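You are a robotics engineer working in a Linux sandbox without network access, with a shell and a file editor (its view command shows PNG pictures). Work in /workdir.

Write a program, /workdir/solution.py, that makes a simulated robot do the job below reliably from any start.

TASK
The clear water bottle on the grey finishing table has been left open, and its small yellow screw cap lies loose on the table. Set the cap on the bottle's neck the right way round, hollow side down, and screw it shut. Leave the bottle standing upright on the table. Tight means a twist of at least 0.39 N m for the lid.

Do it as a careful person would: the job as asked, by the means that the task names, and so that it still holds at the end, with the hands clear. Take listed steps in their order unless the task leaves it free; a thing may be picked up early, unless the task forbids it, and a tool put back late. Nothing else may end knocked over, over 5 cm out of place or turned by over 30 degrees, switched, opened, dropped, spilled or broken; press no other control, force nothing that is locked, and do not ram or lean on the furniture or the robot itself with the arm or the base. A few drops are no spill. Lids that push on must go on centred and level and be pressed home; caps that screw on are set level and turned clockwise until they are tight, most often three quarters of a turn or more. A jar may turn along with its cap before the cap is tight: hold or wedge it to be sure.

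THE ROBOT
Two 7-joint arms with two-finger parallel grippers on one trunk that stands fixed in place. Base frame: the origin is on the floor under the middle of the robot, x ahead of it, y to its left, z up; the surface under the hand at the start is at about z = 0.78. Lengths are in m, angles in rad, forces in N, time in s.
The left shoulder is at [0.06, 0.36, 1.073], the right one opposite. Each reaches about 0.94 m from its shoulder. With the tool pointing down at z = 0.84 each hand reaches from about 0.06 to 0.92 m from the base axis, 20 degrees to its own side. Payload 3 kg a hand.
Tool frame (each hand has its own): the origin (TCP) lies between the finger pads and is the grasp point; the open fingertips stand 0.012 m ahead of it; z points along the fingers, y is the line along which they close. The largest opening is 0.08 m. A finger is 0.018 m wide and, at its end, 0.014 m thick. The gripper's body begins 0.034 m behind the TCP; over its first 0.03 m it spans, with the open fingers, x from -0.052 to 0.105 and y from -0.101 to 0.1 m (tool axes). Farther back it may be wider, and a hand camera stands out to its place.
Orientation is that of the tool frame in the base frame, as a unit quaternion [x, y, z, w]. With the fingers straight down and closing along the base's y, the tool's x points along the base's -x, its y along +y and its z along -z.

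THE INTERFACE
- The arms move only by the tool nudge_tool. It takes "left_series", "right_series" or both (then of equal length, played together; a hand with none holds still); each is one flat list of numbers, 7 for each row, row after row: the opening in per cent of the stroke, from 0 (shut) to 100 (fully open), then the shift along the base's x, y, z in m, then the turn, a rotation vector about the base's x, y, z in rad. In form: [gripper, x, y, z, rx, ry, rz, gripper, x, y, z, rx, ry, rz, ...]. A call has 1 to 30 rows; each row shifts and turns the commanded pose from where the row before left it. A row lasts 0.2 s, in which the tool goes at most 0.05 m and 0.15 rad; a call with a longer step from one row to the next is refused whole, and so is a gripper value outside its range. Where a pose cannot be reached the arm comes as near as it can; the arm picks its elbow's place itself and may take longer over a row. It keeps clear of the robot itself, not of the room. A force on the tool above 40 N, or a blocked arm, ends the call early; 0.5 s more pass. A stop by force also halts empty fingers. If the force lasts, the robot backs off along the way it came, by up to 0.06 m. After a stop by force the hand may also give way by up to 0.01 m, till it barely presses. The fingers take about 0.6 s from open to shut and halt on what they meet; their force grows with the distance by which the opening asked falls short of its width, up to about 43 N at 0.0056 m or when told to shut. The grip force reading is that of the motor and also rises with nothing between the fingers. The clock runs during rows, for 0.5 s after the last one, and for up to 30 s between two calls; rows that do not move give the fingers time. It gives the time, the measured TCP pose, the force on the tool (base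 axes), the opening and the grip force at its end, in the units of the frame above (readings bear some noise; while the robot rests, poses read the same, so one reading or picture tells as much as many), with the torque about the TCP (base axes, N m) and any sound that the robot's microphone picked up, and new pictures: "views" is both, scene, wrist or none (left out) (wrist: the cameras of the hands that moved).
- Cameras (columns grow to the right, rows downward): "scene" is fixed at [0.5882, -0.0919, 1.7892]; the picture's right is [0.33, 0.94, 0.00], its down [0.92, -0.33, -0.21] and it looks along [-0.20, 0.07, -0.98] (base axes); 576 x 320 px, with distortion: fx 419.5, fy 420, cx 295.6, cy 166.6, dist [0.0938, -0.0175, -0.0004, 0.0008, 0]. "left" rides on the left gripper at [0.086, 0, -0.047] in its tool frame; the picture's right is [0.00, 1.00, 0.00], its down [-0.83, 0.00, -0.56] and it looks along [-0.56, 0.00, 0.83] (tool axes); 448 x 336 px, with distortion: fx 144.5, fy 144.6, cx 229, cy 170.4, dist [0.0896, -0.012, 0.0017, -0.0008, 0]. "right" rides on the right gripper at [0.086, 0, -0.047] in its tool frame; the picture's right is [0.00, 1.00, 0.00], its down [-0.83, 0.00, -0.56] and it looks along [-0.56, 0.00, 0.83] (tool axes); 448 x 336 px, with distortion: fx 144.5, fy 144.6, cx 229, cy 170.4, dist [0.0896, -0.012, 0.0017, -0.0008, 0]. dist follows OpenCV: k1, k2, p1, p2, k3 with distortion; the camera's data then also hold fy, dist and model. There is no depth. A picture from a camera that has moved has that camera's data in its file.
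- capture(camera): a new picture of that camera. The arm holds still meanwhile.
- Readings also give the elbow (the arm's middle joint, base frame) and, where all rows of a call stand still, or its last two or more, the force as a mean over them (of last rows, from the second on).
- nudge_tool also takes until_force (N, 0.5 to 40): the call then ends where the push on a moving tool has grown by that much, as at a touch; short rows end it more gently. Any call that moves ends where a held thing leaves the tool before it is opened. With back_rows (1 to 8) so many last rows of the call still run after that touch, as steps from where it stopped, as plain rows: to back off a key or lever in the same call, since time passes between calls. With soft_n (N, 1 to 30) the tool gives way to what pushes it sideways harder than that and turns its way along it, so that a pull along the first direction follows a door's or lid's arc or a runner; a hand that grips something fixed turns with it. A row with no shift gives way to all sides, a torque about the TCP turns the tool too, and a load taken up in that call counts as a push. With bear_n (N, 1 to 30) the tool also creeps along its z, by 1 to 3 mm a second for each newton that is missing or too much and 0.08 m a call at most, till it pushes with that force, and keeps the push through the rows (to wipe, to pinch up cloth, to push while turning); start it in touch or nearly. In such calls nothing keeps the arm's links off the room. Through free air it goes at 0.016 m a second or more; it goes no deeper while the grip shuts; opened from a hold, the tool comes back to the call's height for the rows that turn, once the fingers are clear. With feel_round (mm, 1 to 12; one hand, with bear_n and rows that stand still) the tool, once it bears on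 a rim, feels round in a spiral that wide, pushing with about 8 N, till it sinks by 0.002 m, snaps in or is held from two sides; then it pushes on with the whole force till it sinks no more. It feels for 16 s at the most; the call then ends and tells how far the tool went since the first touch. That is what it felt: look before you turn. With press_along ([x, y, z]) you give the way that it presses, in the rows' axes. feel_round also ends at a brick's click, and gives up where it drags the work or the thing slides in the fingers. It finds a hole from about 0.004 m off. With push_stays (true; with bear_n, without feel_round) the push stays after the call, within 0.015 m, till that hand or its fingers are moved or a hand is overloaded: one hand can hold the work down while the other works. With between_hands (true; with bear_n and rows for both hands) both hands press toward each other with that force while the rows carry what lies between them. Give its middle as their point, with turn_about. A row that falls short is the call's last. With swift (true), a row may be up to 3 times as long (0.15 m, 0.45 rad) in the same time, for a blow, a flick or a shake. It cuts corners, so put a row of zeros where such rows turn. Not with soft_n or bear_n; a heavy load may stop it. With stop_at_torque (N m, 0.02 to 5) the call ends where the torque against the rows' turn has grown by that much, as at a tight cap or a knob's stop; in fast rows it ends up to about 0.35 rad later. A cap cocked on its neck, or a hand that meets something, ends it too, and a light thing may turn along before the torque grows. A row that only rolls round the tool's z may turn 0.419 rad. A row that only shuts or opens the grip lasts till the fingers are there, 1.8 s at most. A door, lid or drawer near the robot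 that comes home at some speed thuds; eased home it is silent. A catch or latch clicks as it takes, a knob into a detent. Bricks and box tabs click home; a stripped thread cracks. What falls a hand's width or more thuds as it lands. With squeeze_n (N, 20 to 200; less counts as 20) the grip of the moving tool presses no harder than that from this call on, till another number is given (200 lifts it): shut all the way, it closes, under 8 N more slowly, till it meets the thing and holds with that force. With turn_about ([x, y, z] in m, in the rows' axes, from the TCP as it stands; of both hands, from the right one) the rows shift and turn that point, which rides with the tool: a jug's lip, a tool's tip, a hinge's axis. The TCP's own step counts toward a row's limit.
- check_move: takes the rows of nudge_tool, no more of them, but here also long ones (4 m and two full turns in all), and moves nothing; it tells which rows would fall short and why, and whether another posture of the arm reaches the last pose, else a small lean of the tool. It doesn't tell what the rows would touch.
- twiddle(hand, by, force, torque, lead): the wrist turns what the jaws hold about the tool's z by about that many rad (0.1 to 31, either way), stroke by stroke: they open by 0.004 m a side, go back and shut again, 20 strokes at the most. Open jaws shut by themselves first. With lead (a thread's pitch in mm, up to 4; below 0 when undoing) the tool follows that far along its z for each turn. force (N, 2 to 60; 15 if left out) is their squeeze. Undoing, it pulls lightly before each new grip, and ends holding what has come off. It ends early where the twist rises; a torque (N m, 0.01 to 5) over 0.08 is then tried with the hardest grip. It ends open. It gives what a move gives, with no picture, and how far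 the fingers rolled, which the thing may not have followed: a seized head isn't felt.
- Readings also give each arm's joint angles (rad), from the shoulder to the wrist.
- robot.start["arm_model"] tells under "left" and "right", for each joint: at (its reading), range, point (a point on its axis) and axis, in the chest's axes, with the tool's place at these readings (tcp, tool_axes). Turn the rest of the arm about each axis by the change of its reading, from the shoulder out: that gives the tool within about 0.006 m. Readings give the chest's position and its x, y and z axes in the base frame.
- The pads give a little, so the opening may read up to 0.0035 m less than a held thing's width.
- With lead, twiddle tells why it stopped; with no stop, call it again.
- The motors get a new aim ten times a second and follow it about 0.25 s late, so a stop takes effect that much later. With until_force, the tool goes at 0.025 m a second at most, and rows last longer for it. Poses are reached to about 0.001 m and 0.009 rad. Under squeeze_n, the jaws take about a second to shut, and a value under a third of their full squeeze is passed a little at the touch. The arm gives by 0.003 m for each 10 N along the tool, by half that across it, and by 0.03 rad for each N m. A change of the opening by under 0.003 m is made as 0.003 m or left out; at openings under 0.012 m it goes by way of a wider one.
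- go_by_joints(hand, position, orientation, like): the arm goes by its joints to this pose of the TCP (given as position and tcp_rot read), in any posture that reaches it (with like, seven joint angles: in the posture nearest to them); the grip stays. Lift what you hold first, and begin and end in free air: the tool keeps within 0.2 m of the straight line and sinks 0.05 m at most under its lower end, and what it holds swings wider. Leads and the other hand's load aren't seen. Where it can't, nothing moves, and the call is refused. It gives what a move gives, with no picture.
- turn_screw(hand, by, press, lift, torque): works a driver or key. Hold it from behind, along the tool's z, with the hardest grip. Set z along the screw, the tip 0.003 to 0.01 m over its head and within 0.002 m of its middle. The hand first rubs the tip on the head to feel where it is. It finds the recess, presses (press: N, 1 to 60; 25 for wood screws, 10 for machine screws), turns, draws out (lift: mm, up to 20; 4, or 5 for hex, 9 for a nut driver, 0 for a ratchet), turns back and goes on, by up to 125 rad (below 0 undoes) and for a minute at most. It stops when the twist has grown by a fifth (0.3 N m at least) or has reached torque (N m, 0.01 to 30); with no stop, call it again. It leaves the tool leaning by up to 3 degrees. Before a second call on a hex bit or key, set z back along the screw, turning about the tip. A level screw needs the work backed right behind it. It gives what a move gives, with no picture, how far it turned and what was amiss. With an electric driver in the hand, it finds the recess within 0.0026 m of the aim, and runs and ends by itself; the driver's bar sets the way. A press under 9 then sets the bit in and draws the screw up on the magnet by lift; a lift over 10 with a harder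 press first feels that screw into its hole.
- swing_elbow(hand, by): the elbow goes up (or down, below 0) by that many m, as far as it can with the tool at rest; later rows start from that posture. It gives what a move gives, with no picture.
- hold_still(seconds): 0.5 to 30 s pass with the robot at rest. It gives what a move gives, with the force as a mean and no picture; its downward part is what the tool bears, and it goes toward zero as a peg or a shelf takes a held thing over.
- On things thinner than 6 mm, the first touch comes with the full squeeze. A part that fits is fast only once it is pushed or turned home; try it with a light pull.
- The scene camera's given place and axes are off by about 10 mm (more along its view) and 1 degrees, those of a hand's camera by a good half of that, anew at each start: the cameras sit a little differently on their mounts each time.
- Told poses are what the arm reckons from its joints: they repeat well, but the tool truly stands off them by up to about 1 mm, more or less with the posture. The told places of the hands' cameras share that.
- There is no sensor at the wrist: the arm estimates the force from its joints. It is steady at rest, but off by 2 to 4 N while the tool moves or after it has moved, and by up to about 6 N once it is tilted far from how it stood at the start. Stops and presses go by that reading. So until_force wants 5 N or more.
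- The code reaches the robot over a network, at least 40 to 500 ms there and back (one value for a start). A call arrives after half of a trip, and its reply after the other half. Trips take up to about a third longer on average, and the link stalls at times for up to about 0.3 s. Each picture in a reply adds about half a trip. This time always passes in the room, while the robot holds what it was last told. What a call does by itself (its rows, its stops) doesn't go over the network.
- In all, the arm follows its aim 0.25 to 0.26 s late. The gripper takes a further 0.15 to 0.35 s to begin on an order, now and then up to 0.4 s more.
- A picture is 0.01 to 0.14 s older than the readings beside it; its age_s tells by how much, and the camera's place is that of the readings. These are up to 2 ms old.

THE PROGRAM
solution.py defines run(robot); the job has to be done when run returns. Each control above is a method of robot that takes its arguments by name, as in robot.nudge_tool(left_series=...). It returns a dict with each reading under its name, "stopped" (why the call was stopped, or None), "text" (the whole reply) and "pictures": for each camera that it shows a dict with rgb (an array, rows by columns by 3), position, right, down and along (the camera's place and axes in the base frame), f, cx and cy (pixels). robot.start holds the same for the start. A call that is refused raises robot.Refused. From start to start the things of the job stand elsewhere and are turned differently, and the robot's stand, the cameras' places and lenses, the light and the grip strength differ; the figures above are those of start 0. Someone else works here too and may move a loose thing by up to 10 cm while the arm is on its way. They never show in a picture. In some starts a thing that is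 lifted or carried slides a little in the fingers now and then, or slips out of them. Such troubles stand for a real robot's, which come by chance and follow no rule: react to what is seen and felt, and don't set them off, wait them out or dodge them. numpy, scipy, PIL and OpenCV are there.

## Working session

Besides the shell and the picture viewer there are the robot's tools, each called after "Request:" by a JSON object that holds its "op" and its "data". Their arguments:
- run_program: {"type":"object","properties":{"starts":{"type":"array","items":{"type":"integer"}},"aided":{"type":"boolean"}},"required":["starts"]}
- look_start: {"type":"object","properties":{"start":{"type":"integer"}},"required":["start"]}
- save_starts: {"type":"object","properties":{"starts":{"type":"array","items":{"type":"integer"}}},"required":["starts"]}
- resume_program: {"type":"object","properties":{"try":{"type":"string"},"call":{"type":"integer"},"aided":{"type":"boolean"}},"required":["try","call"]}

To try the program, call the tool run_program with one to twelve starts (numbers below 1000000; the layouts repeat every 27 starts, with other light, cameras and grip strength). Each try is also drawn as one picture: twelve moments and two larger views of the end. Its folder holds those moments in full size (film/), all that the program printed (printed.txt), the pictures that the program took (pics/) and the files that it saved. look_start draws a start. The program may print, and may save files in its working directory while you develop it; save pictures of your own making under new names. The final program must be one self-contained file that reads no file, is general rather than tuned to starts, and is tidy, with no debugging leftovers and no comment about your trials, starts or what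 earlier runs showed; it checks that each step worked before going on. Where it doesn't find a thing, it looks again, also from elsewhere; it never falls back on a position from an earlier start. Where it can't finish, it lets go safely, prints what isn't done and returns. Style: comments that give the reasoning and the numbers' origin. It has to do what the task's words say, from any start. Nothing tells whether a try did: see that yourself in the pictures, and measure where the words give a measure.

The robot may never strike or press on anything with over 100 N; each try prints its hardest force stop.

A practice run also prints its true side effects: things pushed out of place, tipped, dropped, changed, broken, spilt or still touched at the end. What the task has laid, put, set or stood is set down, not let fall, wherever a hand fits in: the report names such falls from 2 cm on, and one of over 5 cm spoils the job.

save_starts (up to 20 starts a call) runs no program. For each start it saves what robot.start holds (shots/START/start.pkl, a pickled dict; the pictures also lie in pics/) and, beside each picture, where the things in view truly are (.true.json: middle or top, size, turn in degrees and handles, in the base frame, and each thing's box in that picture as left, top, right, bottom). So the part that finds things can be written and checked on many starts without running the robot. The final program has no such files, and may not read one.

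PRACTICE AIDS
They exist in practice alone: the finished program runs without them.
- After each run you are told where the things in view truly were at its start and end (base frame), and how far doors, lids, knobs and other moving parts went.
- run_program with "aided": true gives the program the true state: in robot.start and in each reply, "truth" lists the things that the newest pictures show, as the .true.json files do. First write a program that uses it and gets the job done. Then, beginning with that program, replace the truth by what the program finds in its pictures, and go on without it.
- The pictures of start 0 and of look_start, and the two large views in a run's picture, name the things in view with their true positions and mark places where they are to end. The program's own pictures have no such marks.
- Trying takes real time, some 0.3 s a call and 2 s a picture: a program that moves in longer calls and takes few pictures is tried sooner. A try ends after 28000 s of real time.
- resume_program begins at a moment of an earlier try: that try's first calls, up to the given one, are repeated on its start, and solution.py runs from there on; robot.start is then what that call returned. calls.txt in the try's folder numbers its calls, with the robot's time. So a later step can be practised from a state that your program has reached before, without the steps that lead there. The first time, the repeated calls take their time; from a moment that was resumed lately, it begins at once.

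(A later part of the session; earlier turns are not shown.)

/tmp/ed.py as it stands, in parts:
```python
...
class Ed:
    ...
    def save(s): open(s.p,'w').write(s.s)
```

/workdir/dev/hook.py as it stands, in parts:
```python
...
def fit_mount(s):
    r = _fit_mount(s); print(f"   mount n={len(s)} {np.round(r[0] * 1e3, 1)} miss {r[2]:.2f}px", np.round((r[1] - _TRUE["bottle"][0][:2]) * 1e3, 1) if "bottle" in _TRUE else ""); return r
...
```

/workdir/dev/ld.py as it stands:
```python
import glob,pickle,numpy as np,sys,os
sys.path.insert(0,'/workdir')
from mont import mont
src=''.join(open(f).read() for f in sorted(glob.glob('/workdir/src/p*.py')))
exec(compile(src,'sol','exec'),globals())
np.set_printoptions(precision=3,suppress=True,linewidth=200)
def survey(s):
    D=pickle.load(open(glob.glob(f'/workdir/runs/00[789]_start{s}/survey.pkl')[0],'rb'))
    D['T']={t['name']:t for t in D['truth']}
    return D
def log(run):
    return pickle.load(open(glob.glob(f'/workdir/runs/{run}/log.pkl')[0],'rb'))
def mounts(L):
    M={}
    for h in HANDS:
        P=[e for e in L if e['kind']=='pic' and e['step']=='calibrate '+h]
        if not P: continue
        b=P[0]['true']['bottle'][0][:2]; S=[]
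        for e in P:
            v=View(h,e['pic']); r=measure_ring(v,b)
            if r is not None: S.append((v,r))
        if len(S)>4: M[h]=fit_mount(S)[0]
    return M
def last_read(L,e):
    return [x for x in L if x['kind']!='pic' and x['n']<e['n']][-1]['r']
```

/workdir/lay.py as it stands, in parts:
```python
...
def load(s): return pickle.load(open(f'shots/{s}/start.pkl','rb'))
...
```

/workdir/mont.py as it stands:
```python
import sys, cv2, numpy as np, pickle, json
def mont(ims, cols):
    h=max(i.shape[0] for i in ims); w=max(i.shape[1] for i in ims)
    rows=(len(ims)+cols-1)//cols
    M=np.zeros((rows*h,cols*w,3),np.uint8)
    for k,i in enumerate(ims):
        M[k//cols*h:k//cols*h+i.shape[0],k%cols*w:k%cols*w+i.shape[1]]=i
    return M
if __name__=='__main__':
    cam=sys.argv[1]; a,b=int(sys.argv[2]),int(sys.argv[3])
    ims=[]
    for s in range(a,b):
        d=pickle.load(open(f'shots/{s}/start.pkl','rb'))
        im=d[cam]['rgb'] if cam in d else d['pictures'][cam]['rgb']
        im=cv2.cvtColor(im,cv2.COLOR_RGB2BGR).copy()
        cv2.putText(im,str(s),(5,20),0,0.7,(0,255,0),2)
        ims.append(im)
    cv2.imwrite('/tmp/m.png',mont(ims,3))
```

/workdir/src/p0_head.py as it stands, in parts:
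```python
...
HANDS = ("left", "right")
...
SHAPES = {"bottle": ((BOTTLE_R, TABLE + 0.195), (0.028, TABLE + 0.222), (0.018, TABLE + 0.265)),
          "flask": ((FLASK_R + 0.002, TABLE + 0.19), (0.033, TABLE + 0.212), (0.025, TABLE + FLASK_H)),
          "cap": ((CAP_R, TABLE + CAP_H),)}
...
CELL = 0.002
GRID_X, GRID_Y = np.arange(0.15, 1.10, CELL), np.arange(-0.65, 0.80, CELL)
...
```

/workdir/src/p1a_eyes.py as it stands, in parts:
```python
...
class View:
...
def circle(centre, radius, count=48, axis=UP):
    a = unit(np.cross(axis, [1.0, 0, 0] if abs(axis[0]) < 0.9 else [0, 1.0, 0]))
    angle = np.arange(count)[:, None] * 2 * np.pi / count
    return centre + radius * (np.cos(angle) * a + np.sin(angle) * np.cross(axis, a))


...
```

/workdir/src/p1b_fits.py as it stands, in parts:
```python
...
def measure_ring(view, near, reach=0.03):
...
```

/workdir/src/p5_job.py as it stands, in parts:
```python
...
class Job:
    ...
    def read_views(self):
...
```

Request:
{"op": "run_program", "data": {"starts": [106,99,107,108,109,110,111,112,113,114,115,116], "aided": true}}

```text
start 106: the program ran to its end; ended at 257 s after 160 calls; force stops 0; side effects: none; picture: runs/019_start106/film.png
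truly, at the start (base frame, m): water bottle middle [0.567, -0.288, 0.909], turned 125.0 degrees; drink flask middle [0.62, 0.025, 0.906], turned -177.0 degrees
truly, at the end (base frame, m): water bottle middle [0.566, -0.288, 0.909], turned 124.0 degrees; lid middle [0.566, -0.288, 1.035], turned -55.0 degrees
> [0 t=0] survey 
> [11 t=11] calibrate left 26mm lean 40
   mount n=8 [-5.  -0.5 -0.5 -5.8  4.   6.4] miss 0.25px [ 0.5 -0.2]
> [34 t=42] calibrate right 45mm lean 0
   mount n=8 [  0.7  -3.   -2.9   3.2   4.3 -11.3] miss 0.23px [0.3 0.4]
> [54 t=69] pick_cap left 45mm lean 35
   glance {'bottle': array([ 0.567, -0.288]), 'cap': array([0.822, 0.084]), 'flask': array([0.622, 0.026])}
   measure_ring #61 None  None
   measure_ring #61 None  None
   measure_flask #61 [0.6204 0.0259] err [0.4 0.9]mm (3.5, 0.62)
   measure_cap #63 [0.8235 0.0838] err [ 0.5 -1.2]mm (0.4, 1.0)
   touch #66 True [0.8245 0.0836 0.7954] model 781.6
> [71 t=100] seat_cap left 80mm lean 35
   measure_ring #81 [ 0.5674 -0.288 ] err [ 0.4 -0. ]mm (15.1, 1.0)
   held #82 prior [-4.6  0.   6.1] fit [ 0.4 -0.3  3.  -2.5  0.3] s0.96 true [-0.8 -0.6  1.8] tilt 0
   touch #85 True [ 0.5724 -0.2939  1.0517] 
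   touch #88 True [ 0.5654 -0.2858  1.0471] cap-bottle [0. 1.] z 1.038 tilt 1 in hand [-5.9 -0.2  7. ]
   measure_cap #92 [ 0.5658 -0.2879] err [-0.2 -0.9]mm (0.3, 1.0)
> [93 t=132] screw right 49mm lean -90 left 79mm lean 20
   glance {'bottle': array([ 0.566, -0.288]), 'flask': array([0.622, 0.026])}
   measure_cap #102 [ 0.5641 -0.2833] err [-1.9  3.7]mm (-0.3, 0.83)
   measure_flask #102 None  (1.3, 0.35)
   measure_flask #102 None  (0.1, 0.23)
   measure_cap #110 [ 0.5664 -0.2877] err [ 0.4 -0.7]mm (0.2, 1.0)
   measure_cap #114 [ 0.5665 -0.2877] err [ 0.5 -0.7]mm (0.2, 1.0)
   stroke 69 False False
   stroke 137 False False
   stroke 206 False False
   stroke 258 True False
   twists [0.46 0.63 0.65 0.62]
   stroke 269 False True
   measure_cap #148 [ 0.5675 -0.2889] err [ 1.5 -0.9]mm (-0.0, 1.0)
Done: the bottle is screwed shut.
end: 160 calls t=257

start 99: the program ran to its end; ended at 281 s after 177 calls; force stops 0; side effects: none; picture: runs/019_start99/film.png
truly, at the start (base frame, m): water bottle middle [0.763, 0.016, 0.909], turned 179.0 degrees; drink flask middle [0.334, -0.054, 0.906], turned -91.0 degrees
truly, at the end (base frame, m): water bottle middle [0.762, 0.017, 0.909], turned 173.0 degrees
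> [0 t=0] survey 
> [11 t=10] calibrate left 36mm lean 20
   mount n=8 [ 4.5 -2.7 -1.8  0.9 13.  -1.4] miss 0.10px [0.1 1.3]
> [34 t=41] calibrate right 36mm lean 20
   mount n=8 [-3.5  2.  -1.5 -5.5 -4.  -0.7] miss 0.61px [ 0.2 -0.8]
> [57 t=74] pick_cap left 48mm lean 25
   glance {'bottle': array([0.763, 0.015]), 'cap': array([0.441, 0.117]), 'flask': array([ 0.334, -0.054])}
   measure_ring #69 None  None
   measure_ring #69 None  None
   measure_flask #69 [ 0.3348 -0.0541] err [ 0.8 -0.1]mm (2.8, 0.96)
   measure_cap #71 [0.4447 0.1153] err [-0.3  1.3]mm (0.1, 1.0)
   touch #74 True [0.4437 0.1157 0.7946] model 780.8
> [79 t=114] seat_cap left 113mm lean 25
   measure_ring #83 [0.7629 0.0174] err [-0.1  1.4]mm (15.1, 1.0)
   held #84 prior [-3.1  0.   6.9] fit [-2.7 -0.7 -0.4 11.1 -1. ] s0.71 true [-0.3  0.2  0.3] tilt 0
   touch #87 True [0.7734 0.018  1.0509] 
   touch #90 True [0.763  0.0171 1.0458] cap-bottle [0. 0.] z 1.038 tilt 0 in hand [-3.3  1.1  7. ]
   measure_cap #94 [0.7635 0.0173] err [0.5 1.3]mm (0.2, 1.0)
> [95 t=135] screw right 51mm lean -90 left 112mm lean 20
   glance {'bottle': array([0.764, 0.017]), 'flask': array([ 0.334, -0.054])}
   measure_cap #107 None  None
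   measure_cap #107 None  None
   measure_flask #107 None  (0.0, 0.0)
   measure_flask #107 None  None
   measure_cap #115 [0.7635 0.0173] err [0.5 1.3]mm (0.0, 1.0)
   measure_cap #119 [0.7636 0.0174] err [0.6 1.4]mm (-0.0, 1.0)
   stroke 69 False False
   stroke 137 False False
   stroke 206 False False
   stroke 262 True False
   twists [0.51 0.45 0.47 0.43 0.4  0.57 0.59 0.62 0.56 0.57 0.52 0.56 0.57 0.48]
   stroke 300 False True
   measure_cap #163 [0.7636 0.0177] err [1.6 0.7]mm (-0.3, 1.0)
Done: the bottle is screwed shut.
end: 177 calls t=281

start 107: the program ran to its end; ended at 210 s after 140 calls; force stops 0; side effects: none; picture: runs/019_start107/film.png
truly, at the start (base frame, m): water bottle middle [0.662, -0.199, 0.909], turned -37.0 degrees; drink flask middle [0.404, -0.098, 0.906], turned -91.0 degrees
truly, at the end (base frame, m): water bottle middle [0.661, -0.199, 0.909], turned -38.0 degrees
> [0 t=0] survey 
> [11 t=10] calibrate left 67mm lean 40
   mount n=8 [-0.4  1.9 -9.3 -1.7 -3.9 -7. ] miss 0.36px [-0.2 -2.6]
> [34 t=39] calibrate right 45mm lean 0
   mount n=8 [  3.7  -4.9   0.4  -8.3   3.4 -12.1] miss 0.32px [-0.2  0.2]
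> [55 t=67] pick_cap right 45mm lean 0
   glance {'bottle': array([ 0.662, -0.199]), 'cap': array([0.422, 0.072]), 'flask': array([ 0.406, -0.094])}
   measure_ring #61 None  None
   measure_ring #61 None  None
   measure_flask #61 [ 0.4015 -0.0937] err [-2.5  4.3]mm (1.1, 0.44)
   measure_cap #63 [0.4198 0.072 ] err [-1.2 -0. ]mm (0.2, 0.98)
   touch #66 True [0.4204 0.0715 0.7923] model 780.3
> [71 t=92] seat_cap right 114mm lean 0
   measure_ring #75 [ 0.6619 -0.199 ] err [-0.1  0. ]mm (15.0, 1.0)
   held #76 prior [0.  0.  5.8] fit [ 0.8  0.  -0.8 -0.4 -0. ] s1.00 true [-1.4 -0.5  0.1] tilt 0
   touch #79 True [ 0.6702 -0.2014  1.0488] 
   touch #82 True [ 0.6604 -0.1982  1.0438] cap-bottle [0. 0.] z 1.038 tilt 0 in hand [-0.8 -0.6  5.8]
   measure_cap #86 [ 0.6604 -0.1981] err [-0.6  0.9]mm (-0.1, 1.0)
> [87 t=111] screw left 43mm lean -90 right 117mm lean 0
   glance {'bottle': array([ 0.66 , -0.198]), 'flask': array([ 0.406, -0.094])}
   measure_cap #95 [ 0.6608 -0.2092] err [ -0.2 -10.2]mm (0.3, 0.89)
   measure_flask #95 None  (0.0, 0.0)
   measure_flask #95 None  None
   measure_cap #101 [ 0.6606 -0.1985] err [-0.4  0.5]mm (0.0, 1.0)
   measure_cap #105 [ 0.6602 -0.1986] err [-0.8  0.4]mm (-0.0, 1.0)
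   stroke 137 False False
   stroke 260 True False
   twists [0.57 0.71 0.74 0.71]
   stroke 270 False True
   measure_cap #131 [ 0.6581 -0.1997] err [-2.9 -0.7]mm (-0.3, 1.0)
Done: the bottle is screwed shut.
end: 140 calls t=210

start 108: the program ran to its end; ended at 199 s after 135 calls; force stops 0; side effects: none; picture: runs/019_start108/film.png
truly, at the start (base frame, m): water bottle middle [0.592, -0.098, 0.909], turned 159.0 degrees; drink flask middle [0.317, -0.127, 0.906], turned -94.0 degrees
truly, at the end (base frame, m): water bottle middle [0.59, -0.098, 0.909], turned 159.0 degrees
> [0 t=0] survey 
> [11 t=9] calibrate left 45mm lean 0
   mount n=7 [-1.8  2.5  2.4 -7.8  2.6 -2.4] miss 0.36px [1.1 1.2]
> [29 t=31] calibrate right 45mm lean 0
   mount n=8 [  6.1  -6.1   2.6  -3.6  13.2 -10. ] miss 0.49px [0.1 0.4]
> [50 t=57] pick_cap left 54mm lean 0
   glance {'bottle': array([ 0.592, -0.098]), 'cap': array([0.44 , 0.035]), 'flask': array([ 0.31, -0.13])}
   measure_ring #56 None  None
   measure_ring #56 None  None
   measure_flask #56 [ 0.3184 -0.1212] err [1.4 5.8]mm (1.4, 0.42)
   measure_cap #58 [0.4424 0.0356] err [0.4 0.6]mm (0.1, 1.0)
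   touch #61 True [0.4424 0.0352 0.7928] model 780.8
> [66 t=84] seat_cap left 114mm lean 0
   measure_ring #70 [ 0.593  -0.0969] err [1.  1.1]mm (15.0, 1.0)
   held #71 prior [0.  0.  5.7] fit [ 0.7  0.1  1.2  0.9 -0.1] s0.90 true [-0.3 -1.   1.3] tilt 0
   touch #74 True [ 0.6005 -0.0988  1.0492] 
   touch #77 True [ 0.5908 -0.0962  1.0444] cap-bottle [0. 0.] z 1.038 tilt 0 in hand [-0.4 -0.7  6.4]
   measure_cap #81 [ 0.5904 -0.0962] err [-0.6  0.8]mm (-0.1, 1.0)
> [82 t=103] screw right 43mm lean -90 left 117mm lean 0
   glance {'bottle': array([ 0.59 , -0.096]), 'flask': array([ 0.31, -0.13])}
   measure_cap #89 None  None
   measure_cap #89 None  None
   measure_flask #89 None  (0.0, 0.29)
   measure_flask #89 None  None
   measure_cap #95 [ 0.5908 -0.0958] err [-0.2  1.2]mm (0.1, 1.0)
   measure_cap #99 [ 0.5904 -0.0961] err [0.4 1.9]mm (-0.1, 1.0)
   stroke 137 False False
   stroke 257 True False
   twists [0.56 0.51 0.6  0.64 0.68]
   stroke 270 False True
   measure_cap #126 [ 0.5882 -0.0965] err [-1.8  1.5]mm (-0.5, 1.0)
Done: the bottle is screwed shut.
end: 135 calls t=199

start 109: the program ran to its end; ended at 236 s after 160 calls; force stops 0; side effects: none; picture: runs/019_start109/film.png
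truly, at the start (base frame, m): water bottle middle [0.683, -0.132, 0.909], turned 131.0 degrees; drink flask middle [0.605, -0.058, 0.906], turned -133.0 degrees
truly, at the end (base frame, m): water bottle middle [0.683, -0.132, 0.909], turned 131.0 degrees
> [0 t=0] survey 
> [11 t=10] calibrate left 36mm lean 20
   mount n=8 [-0.3  1.5  0.8  1.5  9.8 -0.7] miss 0.37px [0.2 0.5]
> [35 t=40] calibrate right 45mm lean 0
   mount n=8 [ 3.3  4.4 -4.9  1.1 -0.9  2.7] miss 0.21px [0.3 0.5]
> [57 t=69] pick_cap left 45mm lean 25
   glance {'bottle': array([ 0.683, -0.132]), 'cap': array([0.731, 0.154]), 'flask': array([ 0.602, -0.058])}
   measure_ring #66 None  None
   measure_ring #66 None  None
   measure_flask #66 [ 0.6023 -0.0581] err [-2.7 -0.1]mm (3.6, 0.79)
   measure_cap #68 [0.7343 0.1537] err [-0.7  0.7]mm (0.4, 1.0)
   touch #71 True [0.7346 0.154  0.7945] model 780.7
> [76 t=102] seat_cap left 50mm lean 25
   measure_ring #79 [ 0.6831 -0.1313] err [0.1 0.7]mm (15.0, 1.0)
   held #80 prior [-3.5  0.   6.7] fit [ 1.1 -0.5  1.5 -3.4  0.2] s0.96 true [1.  0.3 0.6] tilt 0
   touch #83 True [ 0.69   -0.1321  1.0509] 
   touch #86 True [ 0.6804 -0.1306  1.0462] cap-bottle [-2.  1.] z 1.038 tilt 1 in hand [-3.8  0.5  7.3]
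   measure_cap #90 [ 0.6832 -0.1315] err [0.2 0.5]mm (0.3, 1.0)
> [91 t=120] screw right 35mm lean -90 left 49mm lean 20
   glance {'bottle': array([ 0.683, -0.131]), 'flask': array([ 0.602, -0.058])}
   measure_cap #102 None  None
   measure_cap #102 None  None
   measure_flask #102 [ 0.603  -0.0553] err [-2.   2.7]mm (2.5, 0.44)
   measure_cap #110 [ 0.6829 -0.132 ] err [-0.1 -0. ]mm (-0.1, 1.0)
   measure_cap #114 [ 0.683  -0.1321] err [-0.  -0.1]mm (-0.0, 1.0)
   stroke 69 False False
   stroke 137 False False
   stroke 206 False False
   stroke 262 True False
   twists [0.73 0.68 0.62 0.6 ]
   stroke 273 False True
   measure_cap #148 [ 0.6838 -0.1327] err [ 0.8 -0.7]mm (-0.3, 1.0)
Done: the bottle is screwed shut.
end: 160 calls t=236

start 110: the program ran to its end; ended at 166 s after 131 calls; force stops 0; side effects: none; picture: runs/019_start110/film.png
truly, at the start (base frame, m): water bottle middle [0.706, -0.144, 0.909], turned -81.0 degrees; drink flask middle [0.559, 0.011, 0.906], turned -179.0 degrees
truly, at the end (base frame, m): 
> [0 t=0] survey 
> [11 t=9] calibrate left 26mm lean 40
   measure_ring #26 None  (17.1, 1.0)
   mount n=7 [ 3.   1.3 11.9 -6.4 11.7  0.7] miss 0.49px [0.7 0.6]
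> [34 t=37] calibrate right 45mm lean 0
   mount n=8 [ 1.2 -3.7  0.2 -1.6 10.6  2.6] miss 0.39px [0.7 0.4]
> [55 t=62] pick_cap left 45mm lean 35
   glance {'bottle': array([ 0.707, -0.144]), 'cap': array([0.826, 0.068]), 'flask': array([0.558, 0.01 ])}
   measure_ring #63 [ 0.7072 -0.1435] err [1.2 0.5]mm (14.5, 0.72)
   measure_flask #63 [0.5601 0.0106] err [ 1.1 -0.4]mm (1.8, 0.48)
   measure_cap #65 [0.8303 0.067 ] err [0.3 0. ]mm (0.4, 1.0)
   touch #68 True [0.8312 0.0668 0.7952] model 781.4
> [73 t=93] seat_cap left 82mm lean 35
   ## cap [0.806 0.037 1.109] -> [ 0.801 -0.143  0.791] tilt 162 at call 76 t=97.6
   ## call 76 go_by_joints stopped: stopped (left hand): the held thing left the tool; the commanded pose is now the measured one
   ## call 76 heard: thud
Trouble: what was held has left the fingers.
> [78 t=100] survey 
Trouble: no clear way to do the job was found.
> [90 t=111] survey 
Trouble: no clear way to do the job was found.
> [107 t=134] survey 
Trouble: no clear way to do the job was found.
> [118 t=150] survey 
Trouble: no clear way to do the job was found.
Not done: the cap is not on the bottle.
end: 131 calls t=166

start 111: the program ran to its end; ended at 329 s after 176 calls; force stops 0; side effects: none; picture: runs/019_start111/film.png
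truly, at the start (base frame, m): water bottle middle [0.674, -0.098, 0.909], turned 31.0 degrees; drink flask middle [0.553, 0.122, 0.906], turned -132.0 degrees; lid middle [0.73, 0.191, 0.786], turned -132.0 degrees
truly, at the end (base frame, m): water bottle middle [0.673, -0.095, 0.909], turned 29.0 degrees
> [0 t=0] survey 
> [11 t=15] calibrate left 36mm lean 20
   mount n=8 [-2.3  2.8 -1.8 -1.8  2.4  3.8] miss 0.23px [ 0.2 -0.3]
> [34 t=56] calibrate right 45mm lean 0
   mount n=8 [-3.1  2.8  5.3  8.9  1.5  2. ] miss 0.29px [0.8 0.4]
> [56 t=96] pick_cap left 45mm lean 35
   glance {'bottle': array([ 0.675, -0.098]), 'cap': array([0.729, 0.191]), 'flask': array([0.554, 0.122])}
   measure_ring #64 None  None
   measure_ring #64 None  None
   measure_flask #64 [0.5544 0.1214] err [ 1.4 -0.6]mm (3.6, 0.9)
   measure_cap #66 [0.7297 0.1907] err [-0.3 -0.3]mm (0.4, 1.0)
   touch #69 True [0.7299 0.1911 0.7949] model 781.1
> [74 t=137] seat_cap left 110mm lean 35
   measure_ring #77 [ 0.6741 -0.098 ] err [0.1 0. ]mm (15.1, 1.0)
   held #78 prior [-4.3  0.   6.2] fit [-1.2  0.4  1.8  0.6 -0.4] s1.00 true [-1.  -0.2  0.5] tilt 0
   touch #81 True [ 0.6735 -0.1073  1.0518] 
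   touch #84 True [ 0.6749 -0.0973  1.0465] cap-bottle [0. 0.] z 1.038 tilt 0 in hand [-6.  -0.   6.2]
   measure_cap #88 [ 0.675  -0.0972] err [-0.  -1.2]mm (0.5, 1.0)
> [89 t=163] screw left 42mm lean -90 right 111mm lean 0
   glance {'bottle': array([ 0.675, -0.097]), 'flask': array([0.554, 0.122])}
   measure_cap #97 None  None
   measure_cap #97 None  None
   measure_flask #97 None  (0.0, 0.0)
   measure_flask #97 None  None
   measure_cap #104 [ 0.6748 -0.0963] err [-0.2 -0.3]mm (0.0, 1.0)
   measure_cap #108 [ 0.6744 -0.0961] err [ 0.4 -0.1]mm (-0.0, 1.0)
   stroke 137 False False
   stroke 256 True False
   twists [0.41 0.5  0.45 0.34 0.34 0.6  0.6  0.59 0.6  0.59 0.52 0.47 0.32 0.46]
   stroke 295 False False
   stroke 297 True False
   twists [0.53 0.55 0.58 0.55 0.46 0.41 0.39 0.56 0.58 0.62 0.68]
   stroke 327 False True
   measure_cap #166 [ 0.6706 -0.0955] err [-2.4 -0.5]mm (-0.4, 1.0)
Done: the bottle is screwed shut.
end: 176 calls t=329

start 112: the program ran to its end; ended at 251 s after 153 calls; force stops 0; side effects: none; picture: runs/019_start112/film.png
truly, at the start (base frame, m): water bottle middle [0.741, 0.046, 0.909], turned -168.0 degrees; drink flask middle [0.503, -0.07, 0.906], turned -87.0 degrees
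truly, at the end (base frame, m): water bottle middle [0.739, 0.044, 0.909], turned -168.0 degrees
> [0 t=0] survey 
> [11 t=11] calibrate left 36mm lean 20
   mount n=8 [-4.   0.4  3.  -7.1  2.3  7.4] miss 0.27px [-0.2 -0.6]
> [34 t=44] calibrate right 36mm lean 20
   mount n=8 [-1.1 -2.6 -7.9 -7.5  2.4 -5.5] miss 0.22px [-0.6 -0.5]
> [57 t=78] pick_cap left 51mm lean 0
   glance {'bottle': array([0.74 , 0.045]), 'cap': array([0.439, 0.158]), 'flask': array([ 0.506, -0.074])}
   measure_ring #67 None  (12.1, 1.0)
   measure_ring #67 None  (12.1, 1.0)
   measure_flask #67 [ 0.5026 -0.0695] err [-0.4  0.5]mm (2.9, 0.62)
   measure_cap #69 [0.4407 0.1595] err [-1.3 -0.5]mm (-0.2, 1.0)
   touch #72 True [0.4405 0.1597 0.7928] model 780.8
> [77 t=114] seat_cap left 114mm lean 0
   measure_ring #81 [0.7403 0.0456] err [-0.7 -0.4]mm (14.8, 1.0)
   held #82 prior [-0.2 -0.   5.7] fit [-1.2  0.2  1.7 -1.7 -0.2] s0.98 true [-2.   0.   0.8] tilt 0
   touch #85 True [0.7429 0.0505 1.0492] 
   touch #88 True [0.7385 0.0414 1.0444] cap-bottle [-1. -1.] z 1.038 tilt 0 in hand [-1.6  0.2  6.4]
   measure_cap #92 [0.7396 0.0434] err [-0.4 -1.6]mm (-0.2, 1.0)
> [93 t=136] screw right 43mm lean -90 left 117mm lean 0
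   glance {'bottle': array([0.74 , 0.043]), 'flask': array([ 0.506, -0.074])}
   measure_cap #101 [0.742  0.0346] err [  2.  -10.4]mm (-0.4, 0.86)
   measure_flask #101 None  (0.0, 0.0)
   measure_flask #101 None  None
   measure_cap #107 [0.7387 0.0462] err [-1.3  1.2]mm (0.0, 1.0)
   measure_cap #111 [0.7374 0.045 ] err [-0.6  1. ]mm (-0.1, 1.0)
   stroke 137 False False
   stroke 252 True False
   twists [0.27 0.38 0.23 0.41 0.43 0.55 0.6  0.57 0.63 0.7 ]
   stroke 280 False True
   measure_cap #143 [0.7362 0.0464] err [-2.8  2.4]mm (-0.4, 1.0)
Done: the bottle is screwed shut.
end: 153 calls t=250

start 113: the program ran to its end; ended at 204 s after 142 calls; force stops 0; side effects: none; picture: runs/019_start113/film.png
truly, at the start (base frame, m): water bottle middle [0.573, 0.003, 0.909], turned 98.0 degrees; drink flask middle [0.422, -0.055, 0.906], turned -96.0 degrees; statement stack middle [0.724, 0.176, 0.825], turned -92.0 degrees
truly, at the end (base frame, m): water bottle middle [0.569, 0.005, 0.909], turned 98.0 degrees
> [0 t=0] survey 
> [11 t=9] calibrate left 45mm lean 0
   mount n=8 [  0.1   6.1   2.4 -10.2   1.1   2.7] miss 0.39px [-0.2  1.3]
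> [32 t=33] calibrate right 45mm lean 0
   mount n=8 [ 4.5  5.5  1.9 -7.6 -5.3 12.3] miss 0.29px [-0.1  0.3]
> [53 t=60] pick_cap right 36mm lean 0
   glance {'bottle': array([0.573, 0.003]), 'cap': array([0.463, 0.111]), 'flask': array([ 0.418, -0.058])}
   measure_ring #58 None  (14.8, 0.44)
   measure_ring #58 None  (14.8, 0.44)
   measure_flask #58 [ 0.422  -0.0514] err [-0.   3.6]mm (2.7, 0.5)
   measure_cap #60 [0.466  0.1113] err [ 0.  -0.7]mm (-0.0, 0.92)
   touch #63 True [0.4661 0.1113 0.7924] model 780.3
> [68 t=85] seat_cap right 94mm lean 0
   measure_ring #71 [0.5727 0.0034] err [-0.3  0.4]mm (14.8, 1.0)
   held #72 prior [-0.2  0.   5.8] fit [-0.4 -0.6  0.3 -1.  -0.1] s1.00 true [-1.  -0.7  0. ] tilt 0
   touch #75 True [0.5794 0.0004 1.0491] 
   touch #78 True [0.5697 0.005  1.044 ] cap-bottle [0. 1.] z 1.038 tilt 0 in hand [-1.2  0.6  6. ]
   measure_cap #82 [0.5686 0.005 ] err [-2.4  1. ]mm (-0.2, 1.0)
> [83 t=102] screw right 43mm lean -90 left 62mm lean 0
   glance {'bottle': array([0.569, 0.005]), 'flask': array([ 0.418, -0.058])}
   measure_cap #90 None  None
   measure_cap #90 None  None
   measure_flask #90 None  (-0.2, 0.0)
   measure_flask #90 None  None
   measure_cap #96 [0.5695 0.005 ] err [-1.5  1. ]mm (0.1, 1.0)
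   measure_cap #100 [0.5692 0.005 ] err [-1.8  1. ]mm (-0.1, 1.0)
   stroke 137 False False
   stroke 249 True False
   twists [0.23 0.33 0.41 0.45 0.53 0.58 0.61 0.46 0.66 0.99]
   stroke 275 False True
   measure_cap #132 [0.5657 0.0059] err [-3.3  0.9]mm (-0.4, 1.0)
Done: the bottle is screwed shut.
end: 142 calls t=204

start 114: the program ran to its end; ended at 351 s after 185 calls; force stops 0; side effects: none; picture: runs/019_start114/film.png
truly, at the start (base frame, m): water bottle middle [0.864, 0.055, 0.909], turned 18.0 degrees; drink flask middle [0.542, 0.326, 0.906], turned -139.0 degrees
truly, at the end (base frame, m): water bottle middle [0.863, 0.051, 0.909], turned 16.0 degrees; drink flask middle [0.542, 0.326, 0.906], turned -139.0 degrees
> [0 t=0] survey 
> [11 t=13] calibrate left 67mm lean 40
   mount n=8 [ 1.  -4.2  2.2 -2.5  3.4 -9.7] miss 0.24px [0.5 0.1]
> [36 t=52] calibrate right 39mm lean 60
   mount n=8 [  2.5  -0.3  -2.9 -10.2   1.6   2.3] miss 0.35px [-0.2  1.7]
> [61 t=92] pick_cap left 33mm lean 45
   glance {'bottle': array([0.864, 0.057]), 'cap': array([0.68 , 0.511]), 'flask': array([0.542, 0.326])}
   measure_ring #70 None  None
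   measure_ring #70 None  None
   measure_flask #70 [0.5425 0.3255] err [ 0.5 -0.5]mm (3.9, 0.98)
   measure_cap #72 [0.68   0.5128] err [-0.  -0.2]mm (0.3, 1.0)
   touch #75 True [0.6801 0.5136 0.7949] model 781.5
> [80 t=159] seat_cap left 107mm lean 45
   measure_ring #89 [0.8646 0.055 ] err [ 0.6 -0. ]mm (15.1, 1.0)
   held #90 prior [-4.5  0.   5.6] fit [ 0.4  0.1  1.  -0.7 -0. ] s0.98 true [-0.5  0.1  1.5] tilt 1
   touch #93 True [0.8707 0.0529 1.0511] 
   touch #96 True [0.8613 0.0565 1.0468] cap-bottle [-1.  0.] z 1.038 tilt 1 in hand [-5.7  0.2  6.8]
   measure_cap #100 [0.8638 0.0544] err [-0.2 -0.6]mm (0.4, 1.0)
> [101 t=192] screw right 31mm lean 90 left 106mm lean 40
   glance {'bottle': array([0.864, 0.054]), 'flask': array([0.542, 0.326])}
   measure_cap #113 [0.862  0.0555] err [-2.   0.5]mm (0.2, 1.0)
   measure_flask #113 None  (0.0, 0.0)
   measure_flask #113 None  None
   measure_cap #121 [0.864  0.0544] err [-0.  -0.6]mm (0.3, 1.0)
   measure_cap #125 [0.8643 0.0549] err [ 0.3 -0.1]mm (0.3, 1.0)
   stroke 55 False False
   stroke 110 False False
   stroke 165 False False
   stroke 220 False False
   stroke 257 True False
   twists [0.45 0.52 0.51 0.56 0.47 0.41 0.41 0.57 0.6  0.55 0.49 0.66 0.8 ]
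   stroke 293 False True
   measure_cap #172 [0.8631 0.0511] err [0.1 0.1]mm (0.1, 1.0)
Done: the bottle is screwed shut.
end: 185 calls t=351

start 115: the program ran to its end; ended at 331 s after 199 calls; force stops 0; side effects: none; picture: runs/019_start115/film.png
truly, at the start (base frame, m): water bottle middle [0.633, -0.305, 0.909], turned 91.0 degrees; drink flask middle [0.683, 0.042, 0.906], turned 177.0 degrees
truly, at the end (base frame, m): water bottle middle [0.633, -0.305, 0.909], turned 91.0 degrees; drink flask middle [0.684, 0.041, 0.906], turned -174.0 degrees; lid middle [0.867, -0.057, 0.786], turned -51.0 degrees
ft 26mm lean 40
   mount n=8 [ 1.7  3.8 -5.6  7.2  8.3  8.4] miss 0.65px [0.3 0.8]
> [34 t=38] calibrate right 45mm lean 0
   mount n=8 [-8.5 -3.   9.2 -8.   7.3 11.3] miss 0.20px [-0.4  0.8]
> [55 t=64] carry flask left 125mm lean 0
   measure_flask #63 [0.6811 0.0417] err [-1.9 -0.3]mm (1.7, 0.81)
   ## call 67 nudge_tool stopped: stopped in row 5 (left hand): the held thing left the tool; the commanded pose is now the measured one
Trouble: what was held has left the fingers.
> [71 t=120] survey 
> [82 t=132] carry flask left 124mm lean 0
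   measure_flask #89 [0.6762 0.0414] err [-1.8 -0.6]mm (1.9, 0.85)
   ## flask [0.678 0.041 0.906] -> [0.678 0.042 0.936] tilt 0 at call 93 t=178.9
   ## flask [0.678 0.042 0.936] -> [0.615 0.128 0.937] tilt 1 at call 94 t=182.1
   ## flask [0.615 0.128 0.937] -> [0.615 0.128 0.906] tilt 1 at call 95 t=186.5
   touch #95 True [0.6131 0.1268 1.0199] 
   measure_flask #98 [0.6132 0.1286] err [-1.8 -0.4]mm (1.6, 0.73)
> [98 t=189] pick_cap right 33mm lean 45
   glance {'bottle': array([ 0.631, -0.304]), 'cap': array([ 0.844, -0.049]), 'flask': array([0.613, 0.129])}
   measure_ring #105 None  None
   measure_ring #105 None  None
   measure_flask #105 [0.617  0.1273] err [ 2.  -1.7]mm (1.4, 0.42)
   measure_cap #107 [ 0.8474 -0.0479] err [-0.6  0.1]mm (0.4, 1.0)
   touch #110 True [ 0.8471 -0.0481  0.795 ] model 781.6
   ## cap [ 0.816 -0.037  0.839] -> [ 0.867 -0.057  0.786] tilt 180 at call 114 t=214.9
   ## call 114 nudge_tool stopped: stopped in row 8 (right hand): the held thing left the tool; the commanded pose is now the measured one
   ## call 114 heard: thud
Trouble: what was held has left the fingers.
> [119 t=222] survey 
Trouble: no clear way to do the job was found.
> [132 t=235] survey 
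Trouble: no clear way to do the job was found.
> [145 t=251] survey 
Trouble: no clear way to do the job was found.
> [158 t=269] survey 
Trouble: no clear way to do the job was found.
> [171 t=286] survey 
> [184 t=305] carry flask left 122mm lean 0
   measure_flask #190 [0.6134 0.1295] err [-1.6  0.5]mm (1.6, 0.85)
   ## flask [0.615 0.129 0.906] -> [0.614 0.129 0.937] tilt 0 at call 194 t=320.9
   ## flask [0.614 0.129 0.937] -> [0.683 0.042 0.936] tilt 0 at call 195 t=324.1
   ## flask [0.683 0.042 0.936] -> [0.683 0.041 0.906] tilt 0 at call 196 t=328.4
   touch #196 True [0.6815 0.0414 1.0199] 
   measure_flask #199 [0.6819 0.0416] err [-2.1  0.6]mm (1.7, 0.88)
Not done: the cap is not on the bottle.
end: 199 calls t=331

start 116: the program ran to its end; ended at 377 s after 209 calls; force stops 0; side effects: none; picture: runs/019_start116/film.png
truly, at the start (base frame, m): water bottle middle [0.582, 0.002, 0.909], turned -25.0 degrees; drink flask middle [0.668, 0.146, 0.906], turned -173.0 degrees
truly, at the end (base frame, m): water bottle middle [0.583, 0.003, 0.909], turned -26.0 degrees; lid middle [0.583, 0.003, 1.035], turned -126.0 degrees; drink flask middle [0.668, 0.147, 0.906], turned -173.0 degrees
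-0.4]
> [32 t=42] calibrate right 45mm lean 0
   mount n=8 [-0.6  0.1 -1.3 -0.8 -2.2  3. ] miss 0.25px [ 0.5 -0.9]
> [53 t=72] carry flask left 56mm lean 20
   measure_flask #61 [0.6683 0.1472] err [0.3 1.2]mm (1.7, 0.92)
   ## flask [0.667 0.146 0.906] -> [0.667 0.146 0.936] tilt 0 at call 65 t=125.1
   ## flask [0.667 0.146 0.936] -> [ 0.742 -0.014  0.936] tilt 1 at call 66 t=130.0
   ## flask [ 0.742 -0.014  0.936] -> [ 0.742 -0.013  0.906] tilt 1 at call 67 t=134.4
   touch #67 True [ 0.7421 -0.0117  1.0201] 
   measure_flask #70 [ 0.743  -0.0148] err [ 0.  -0.8]mm (2.2, 0.92)
> [70 t=137] pick_cap left 40mm lean 25
   glance {'bottle': array([0.582, 0.001]), 'cap': array([0.839, 0.093]), 'flask': array([ 0.743, -0.015])}
   measure_ring #73 None  (15.0, 0.0)
   measure_ring #73 None  (15.0, 0.0)
   measure_flask #73 [ 0.7445 -0.0123] err [1.5 1.7]mm (1.9, 0.88)
   measure_cap #75 [0.8442 0.0958] err [-0.8 -0.2]mm (0.2, 1.0)
   touch #78 True [0.8449 0.0958 0.7941] model 780.3
> [83 t=159] seat_cap left 61mm lean 25
   measure_ring #86 [0.5825 0.0017] err [ 0.5 -0.3]mm (14.9, 1.0)
   held #87 prior [-3.3  0.   6.9] fit [-0.2  0.5  2.5 -3.2 -0. ] s0.98 true [0.7 0.3 0.5] tilt 0
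   touch #90 True [ 0.5786 -0.0044  1.0504] 
   touch #93 True [0.5839 0.0027 1.0459] cap-bottle [0. 0.] z 1.038 tilt 0 in hand [-3.1  0.9  7.3]
   measure_cap #97 [0.5829 0.0016] err [-0.1 -1.4]mm (0.1, 1.0)
> [98 t=179] screw left 42mm lean -90 right 62mm lean 0
Trouble: the left arm found no way to its next posture.
> [119 t=211] survey 
> [133 t=228] screw right 42mm lean -90 left 69mm lean 0
   glance -
   measure_cap #145 [0.5834 0.0028] err [ 0.4 -0.2]mm (0.1, 1.0)
   measure_cap #149 [0.5834 0.0027] err [ 0.4 -0.3]mm (0.1, 1.0)
   stroke 137 False False
   stroke 256 True False
   twists [0.45 0.47 0.53 0.57 0.55 0.62 0.63 0.49 0.49 0.47 0.37 0.46 0.63 0.74]
   stroke 295 False True
   measure_cap #185 [0.5806 0.003 ] err [-2.4 -0. ]mm (-0.1, 1.0)
> [194 t=347] carry flask left 53mm lean 20
   measure_flask #200 [ 0.7434 -0.0141] err [ 0.4 -0.1]mm (2.0, 0.96)
   ## flask [ 0.743 -0.014  0.906] -> [ 0.743 -0.013  0.935] tilt 0 at call 204 t=364.6
   ## flask [ 0.743 -0.013  0.935] -> [0.668 0.147 0.936] tilt 0 at call 205 t=369.6
   ## flask [0.668 0.147 0.936] -> [0.668 0.148 0.906] tilt 0 at call 206 t=374.0
   touch #206 True [0.6682 0.1472 1.0205] 
   measure_flask #209 [0.6682 0.1466] err [ 0.2 -0.4]mm (2.0, 0.6)
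Done: the bottle is screwed shut.
end: 209 calls t=377
```

```bash
cd /workdir/dev && cat > tm.py <<'E'
# room as read from the k-th survey of a run; draws the map
from ld import *
def job_at(run,k):
    D=log(run); L=D['log']
    class R: start=D['start']
    J=Job(R); groups=[]
    for e in L:
        if e['kind']=='pic' and e['step'].startswith('survey'):
            if e['cam']=='scene': groups.append([])
            groups[-1].append(e)
    for h in HANDS:
        P=[e for e in L if e['kind']=='pic' and e['step'].startswith('calibrate '+h) and e['n']<groups[k][0]['n']]
        if P:
            J.views=[View(e['cam'],e['pic']) for e in groups[0]]; J.read_views()
            S=[(v,r) for v in (View(h,e['pic']) for e in P) for r in [measure_ring(v,J.room.things['bottle'])] if r is not None]
            if len(S)>4: J.body.mounts[h]=fit_mount(S)[0]
    J.views=[View(e['cam'],e['pic']) for e in groups[k]]; J.read_views()
    return J,groups[k]
def draw(room):
    im=np.zeros(room.to_edge.shape+(3,),np.uint8); im[room.to_edge>0]=150; im[room.to_clutter==0]=(200,60,60)
    for n,xy in room.things.items():
        cv2.circle(im,(int((xy[1]-GRID_Y[0])/CELL),int((xy[0]-GRID_X[0])/CELL)),int(SHAPES[n][0][0]/CELL),dict(bottle=(120,200,255),flask=(160,0,220),cap=(255,255,0))[n],-1)
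    return im[::-1,::-1].copy()
if __name__=='__main__':
    from PIL import Image
    rows=[]
    for a in sys.argv[1:]:
        run,k=a.split(':'); J,G=job_at(run,int(k)); print(run,J.room.things,J.room.under_cap,{n:t[:2] for n,t in G[-1]['true'].items()})
        ims=[cv2.resize(draw(J.room),(512,336))]+[np.asarray(e['pic']['rgb'])[...,:3] for e in G[-2:]]
        rows.append(np.hstack(ims))
    Image.fromarray(np.vstack(rows)).save('/tmp/m.png')
E
python tm.py 019_start110:1 019_start115:2; cat /tmp/cap.txt | cut -c1-200
```

```text
019_start110 {'bottle': array([ 0.707, -0.14 ]), 'cap': array([ 0.805, -0.146]), 'flask': array([0.558, 0.01 ])} 0.78 {'bottle': (array([ 0.706, -0.144,  0.909]), 0), 'flask': (array([0.559, 0.011, 0.906]), 0), 'cap': (array([ 0.801, -0.143,  0.791]), 162)}
019_start115 {'bottle': array([ 0.632, -0.303]), 'cap': array([ 0.866, -0.057]), 'flask': array([0.61, 0.13])} 0.78 {'bottle': (array([ 0.633, -0.305,  0.909]), 0), 'flask': (array([0.615, 0.129, 0.906]), 0), 'cap': (array([ 0.867, -0.057,  0.786]), 180)}
0 0.3 [] 0s []
2 1.1 [] 1s []
4 0.5 [] 0s []
6 3.4 [] 36s []
8 2.9 ['flask'] 20s []
10 3.7 ['flask'] 8s []
12 3.5 ['bottle'] 33s []
14 1.1 [] 2s []
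16 3.8 ['flask'] 85s []
18 2.7 ['flask'] 21s []
20 0.4 [] 1s []
22 2.5 [] 40s []
24 3.0 ['flask'] 30s []
26 1.1 [] 3s []
1 4.0 [] 35s []
3 3.0 ['flask'] 23s []
5 1.7 [] 2s []
7 1.3 [] 1s []
9 3.9 ['flask'] 16s []
11 2.0 [] 1s []
13 3.7 ['flask'] 26s ['screw<:17mm/4']
15 1.9 [] 1s []
17 3.5 ['bottle'] 23s []
19 0.7 [] 1s []
21 0.4 [] 0s []
23 2.8 [] 4s []
25 1.6 [] 1s []
0 1.0 [] 2s []
2 1.1 [] 1s []
4 0.5 [] 0s []
6 3.4 [] 3s []
8 2.3 ['flask'] 15s []
10 0.8 [] 1s []
12 NO PLAN {'bottle': [0.86, -0.04], 'flask': [0.64, 0.23], 'cap': [0.82, 0.25]} []
14 1.1 [] 1s []
16 NO PLAN {'bottle': [0.6, -0.1], 'flask': [0.66, 0.13], 'cap': [0.96, 0.0]} []
18 1.6 [] 2s []
20 0.7 [] 2s []
22 2.4 [] 16s []
24 4.4 ['flask'] 79s []
26 2.2 ['flask'] 19s []
1 1.5 [] 2s []
3 0.5 [] 1s []
5 0.3 [] 0s []
7 NO PLAN {'bottle': [0.63, -0.3], 'flask': [0.68, 0.04], 'cap': [0.89, -0.1]} []
9 2.4 [] 2s []
11 2.0 [] 1s []
13 1.7 [] 2s ['screw<:17mm/4']
15 1.9 [] 1s []
17 4.5 ['bottle'] 29s []
19 1.1 [] 2s []
21 2.5 ['flask'] 17s []
23 3.0 ['flask'] 23s []
25 1.3 [] 1s []
```

View /tmp/m.png

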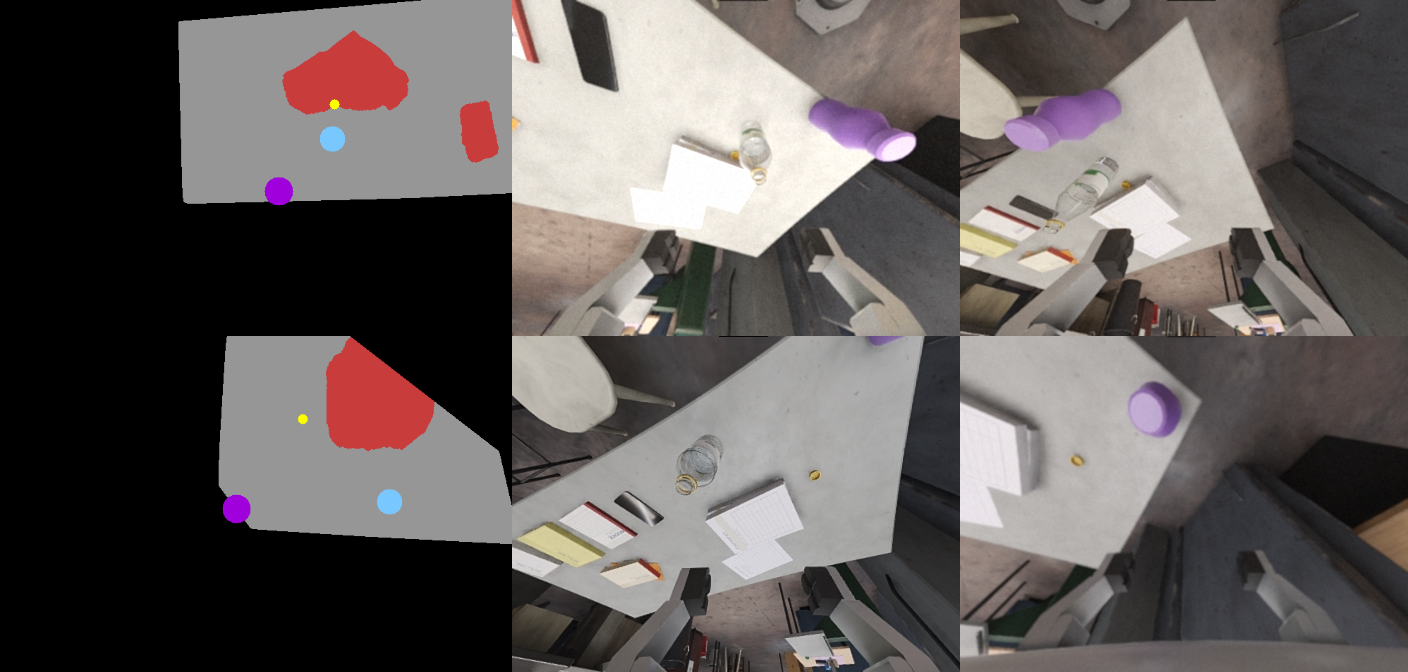

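```bash
cd /workdir/dev && python - <<'E'
import json,glob,collections
seen={}
names=collections.Counter()
for f in sorted(glob.glob('../shots/*/pics/*.true.json')):
    T=json.load(open(f)); T=T if isinstance(T,list) else T.get('things',T)
    for t in T:
        names[t['name']]+=1
        if 'stack' in t['name']: seen[int(f.split('/')[2])%27]=t
print(names)
for k in sorted(seen): print(k,{a:b for a,b in seen[k].items() if a not in('box','name')})
from ld import *
for run in '019_start110','019_start115':
    S={}
    for e in log(run)['log']:
        if e['kind']!='pic':
            for t in e['r'].get('truth',[]): S[t['name']]=t
    print(run,{n:{a:b for a,b in t.items() if a not in('box','name','boxes')} for n,t in S.items()})
E
```

```text
Counter({'water bottle': 120, 'drink flask': 114, 'statement stack': 45, 'lid': 12})
0 {'centre': [0.698, 0.107, 0.825], 'size': [0.21, 0.297, 0.03], 'yaw': -90.0, 'tilt': 0, 'foot_top_z': [0.81, 0.84]}
4 {'centre': [0.687, 0.262, 0.825], 'size': [0.21, 0.297, 0.03], 'yaw': -83.0, 'tilt': 0, 'foot_top_z': [0.81, 0.84]}
11 {'centre': [0.692, 0.144, 0.795], 'size': [0.21, 0.297, 0.03], 'yaw': -94.0, 'tilt': 0, 'foot_top_z': [0.78, 0.81]}
15 {'centre': [0.73, 0.016, 0.795], 'size': [0.21, 0.297, 0.03], 'yaw': -84.0, 'tilt': 0, 'foot_top_z': [0.78, 0.81]}
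19 {'centre': [0.692, 0.168, 0.825], 'size': [0.21, 0.297, 0.03], 'yaw': -88.0, 'tilt': 0, 'foot_top_z': [0.81, 0.84]}
20 {'centre': [0.675, 0.201, 0.795], 'size': [0.21, 0.297, 0.03], 'yaw': -89.0, 'tilt': 0, 'foot_top_z': [0.78, 0.81]}
21 {'centre': [0.681, 0.153, 0.795], 'size': [0.21, 0.297, 0.03], 'yaw': -93.0, 'tilt': 0, 'foot_top_z': [0.78, 0.81]}
26 {'centre': [0.671, 0.16, 0.825], 'size': [0.21, 0.297, 0.03], 'yaw': -87.0, 'tilt': 0, 'foot_top_z': [0.81, 0.84]}
019_start110 {'water bottle': {'centre': [0.706, -0.144, 0.909], 'size': [0.075, 0.075, 0.258], 'yaw': -81.0, 'tilt': 0, 'foot_top_z': [0.78, 1.038]}, 'drink flask': {'centre': [0.559, 0.011, 0.906], 'size': [0.076, 0.076, 0.252], 'yaw': -179.0, 'tilt': 0, 'foot_top_z': [0.78, 1.032]}, 'lid': {'centre': [0.801, -0.143, 0.791], 'size': [0.032, 0.032, 0.013], 'yaw': -80.0, 'tilt': 162, 'foot_top_z': [0.779, 0.803]}, 'statement stack': {'centre': [0.926, -0.18, 0.795], 'size': [0.21, 0.297, 0.03], 'yaw': -179.0, 'tilt': 0, 'foot_top_z': [0.78, 0.81]}}
019_start115 {'water bottle': {'centre': [0.633, -0.305, 0.909], 'size': [0.075, 0.075, 0.258], 'yaw': 91.0, 'tilt': 0, 'foot_top_z': [0.78, 1.038]}, 'drink flask': {'centre': [0.684, 0.041, 0.906], 'size': [0.076, 0.076, 0.252], 'yaw': -174.0, 'tilt': 0, 'foot_top_z': [0.78, 1.032]}, 'lid': {'centre': [0.867, -0.057, 0.786], 'size': [0.032, 0.032, 0.013], 'yaw': -51.0, 'tilt': 180, 'foot_top_z': [0.78, 0.793]}, 'statement stack': {'centre': [0.922, -0.303, 0.795], 'size': [0.21, 0.297, 0.03], 'yaw': 177.0, 'tilt': 0, 'foot_top_z': [0.78, 0.81]}}
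```

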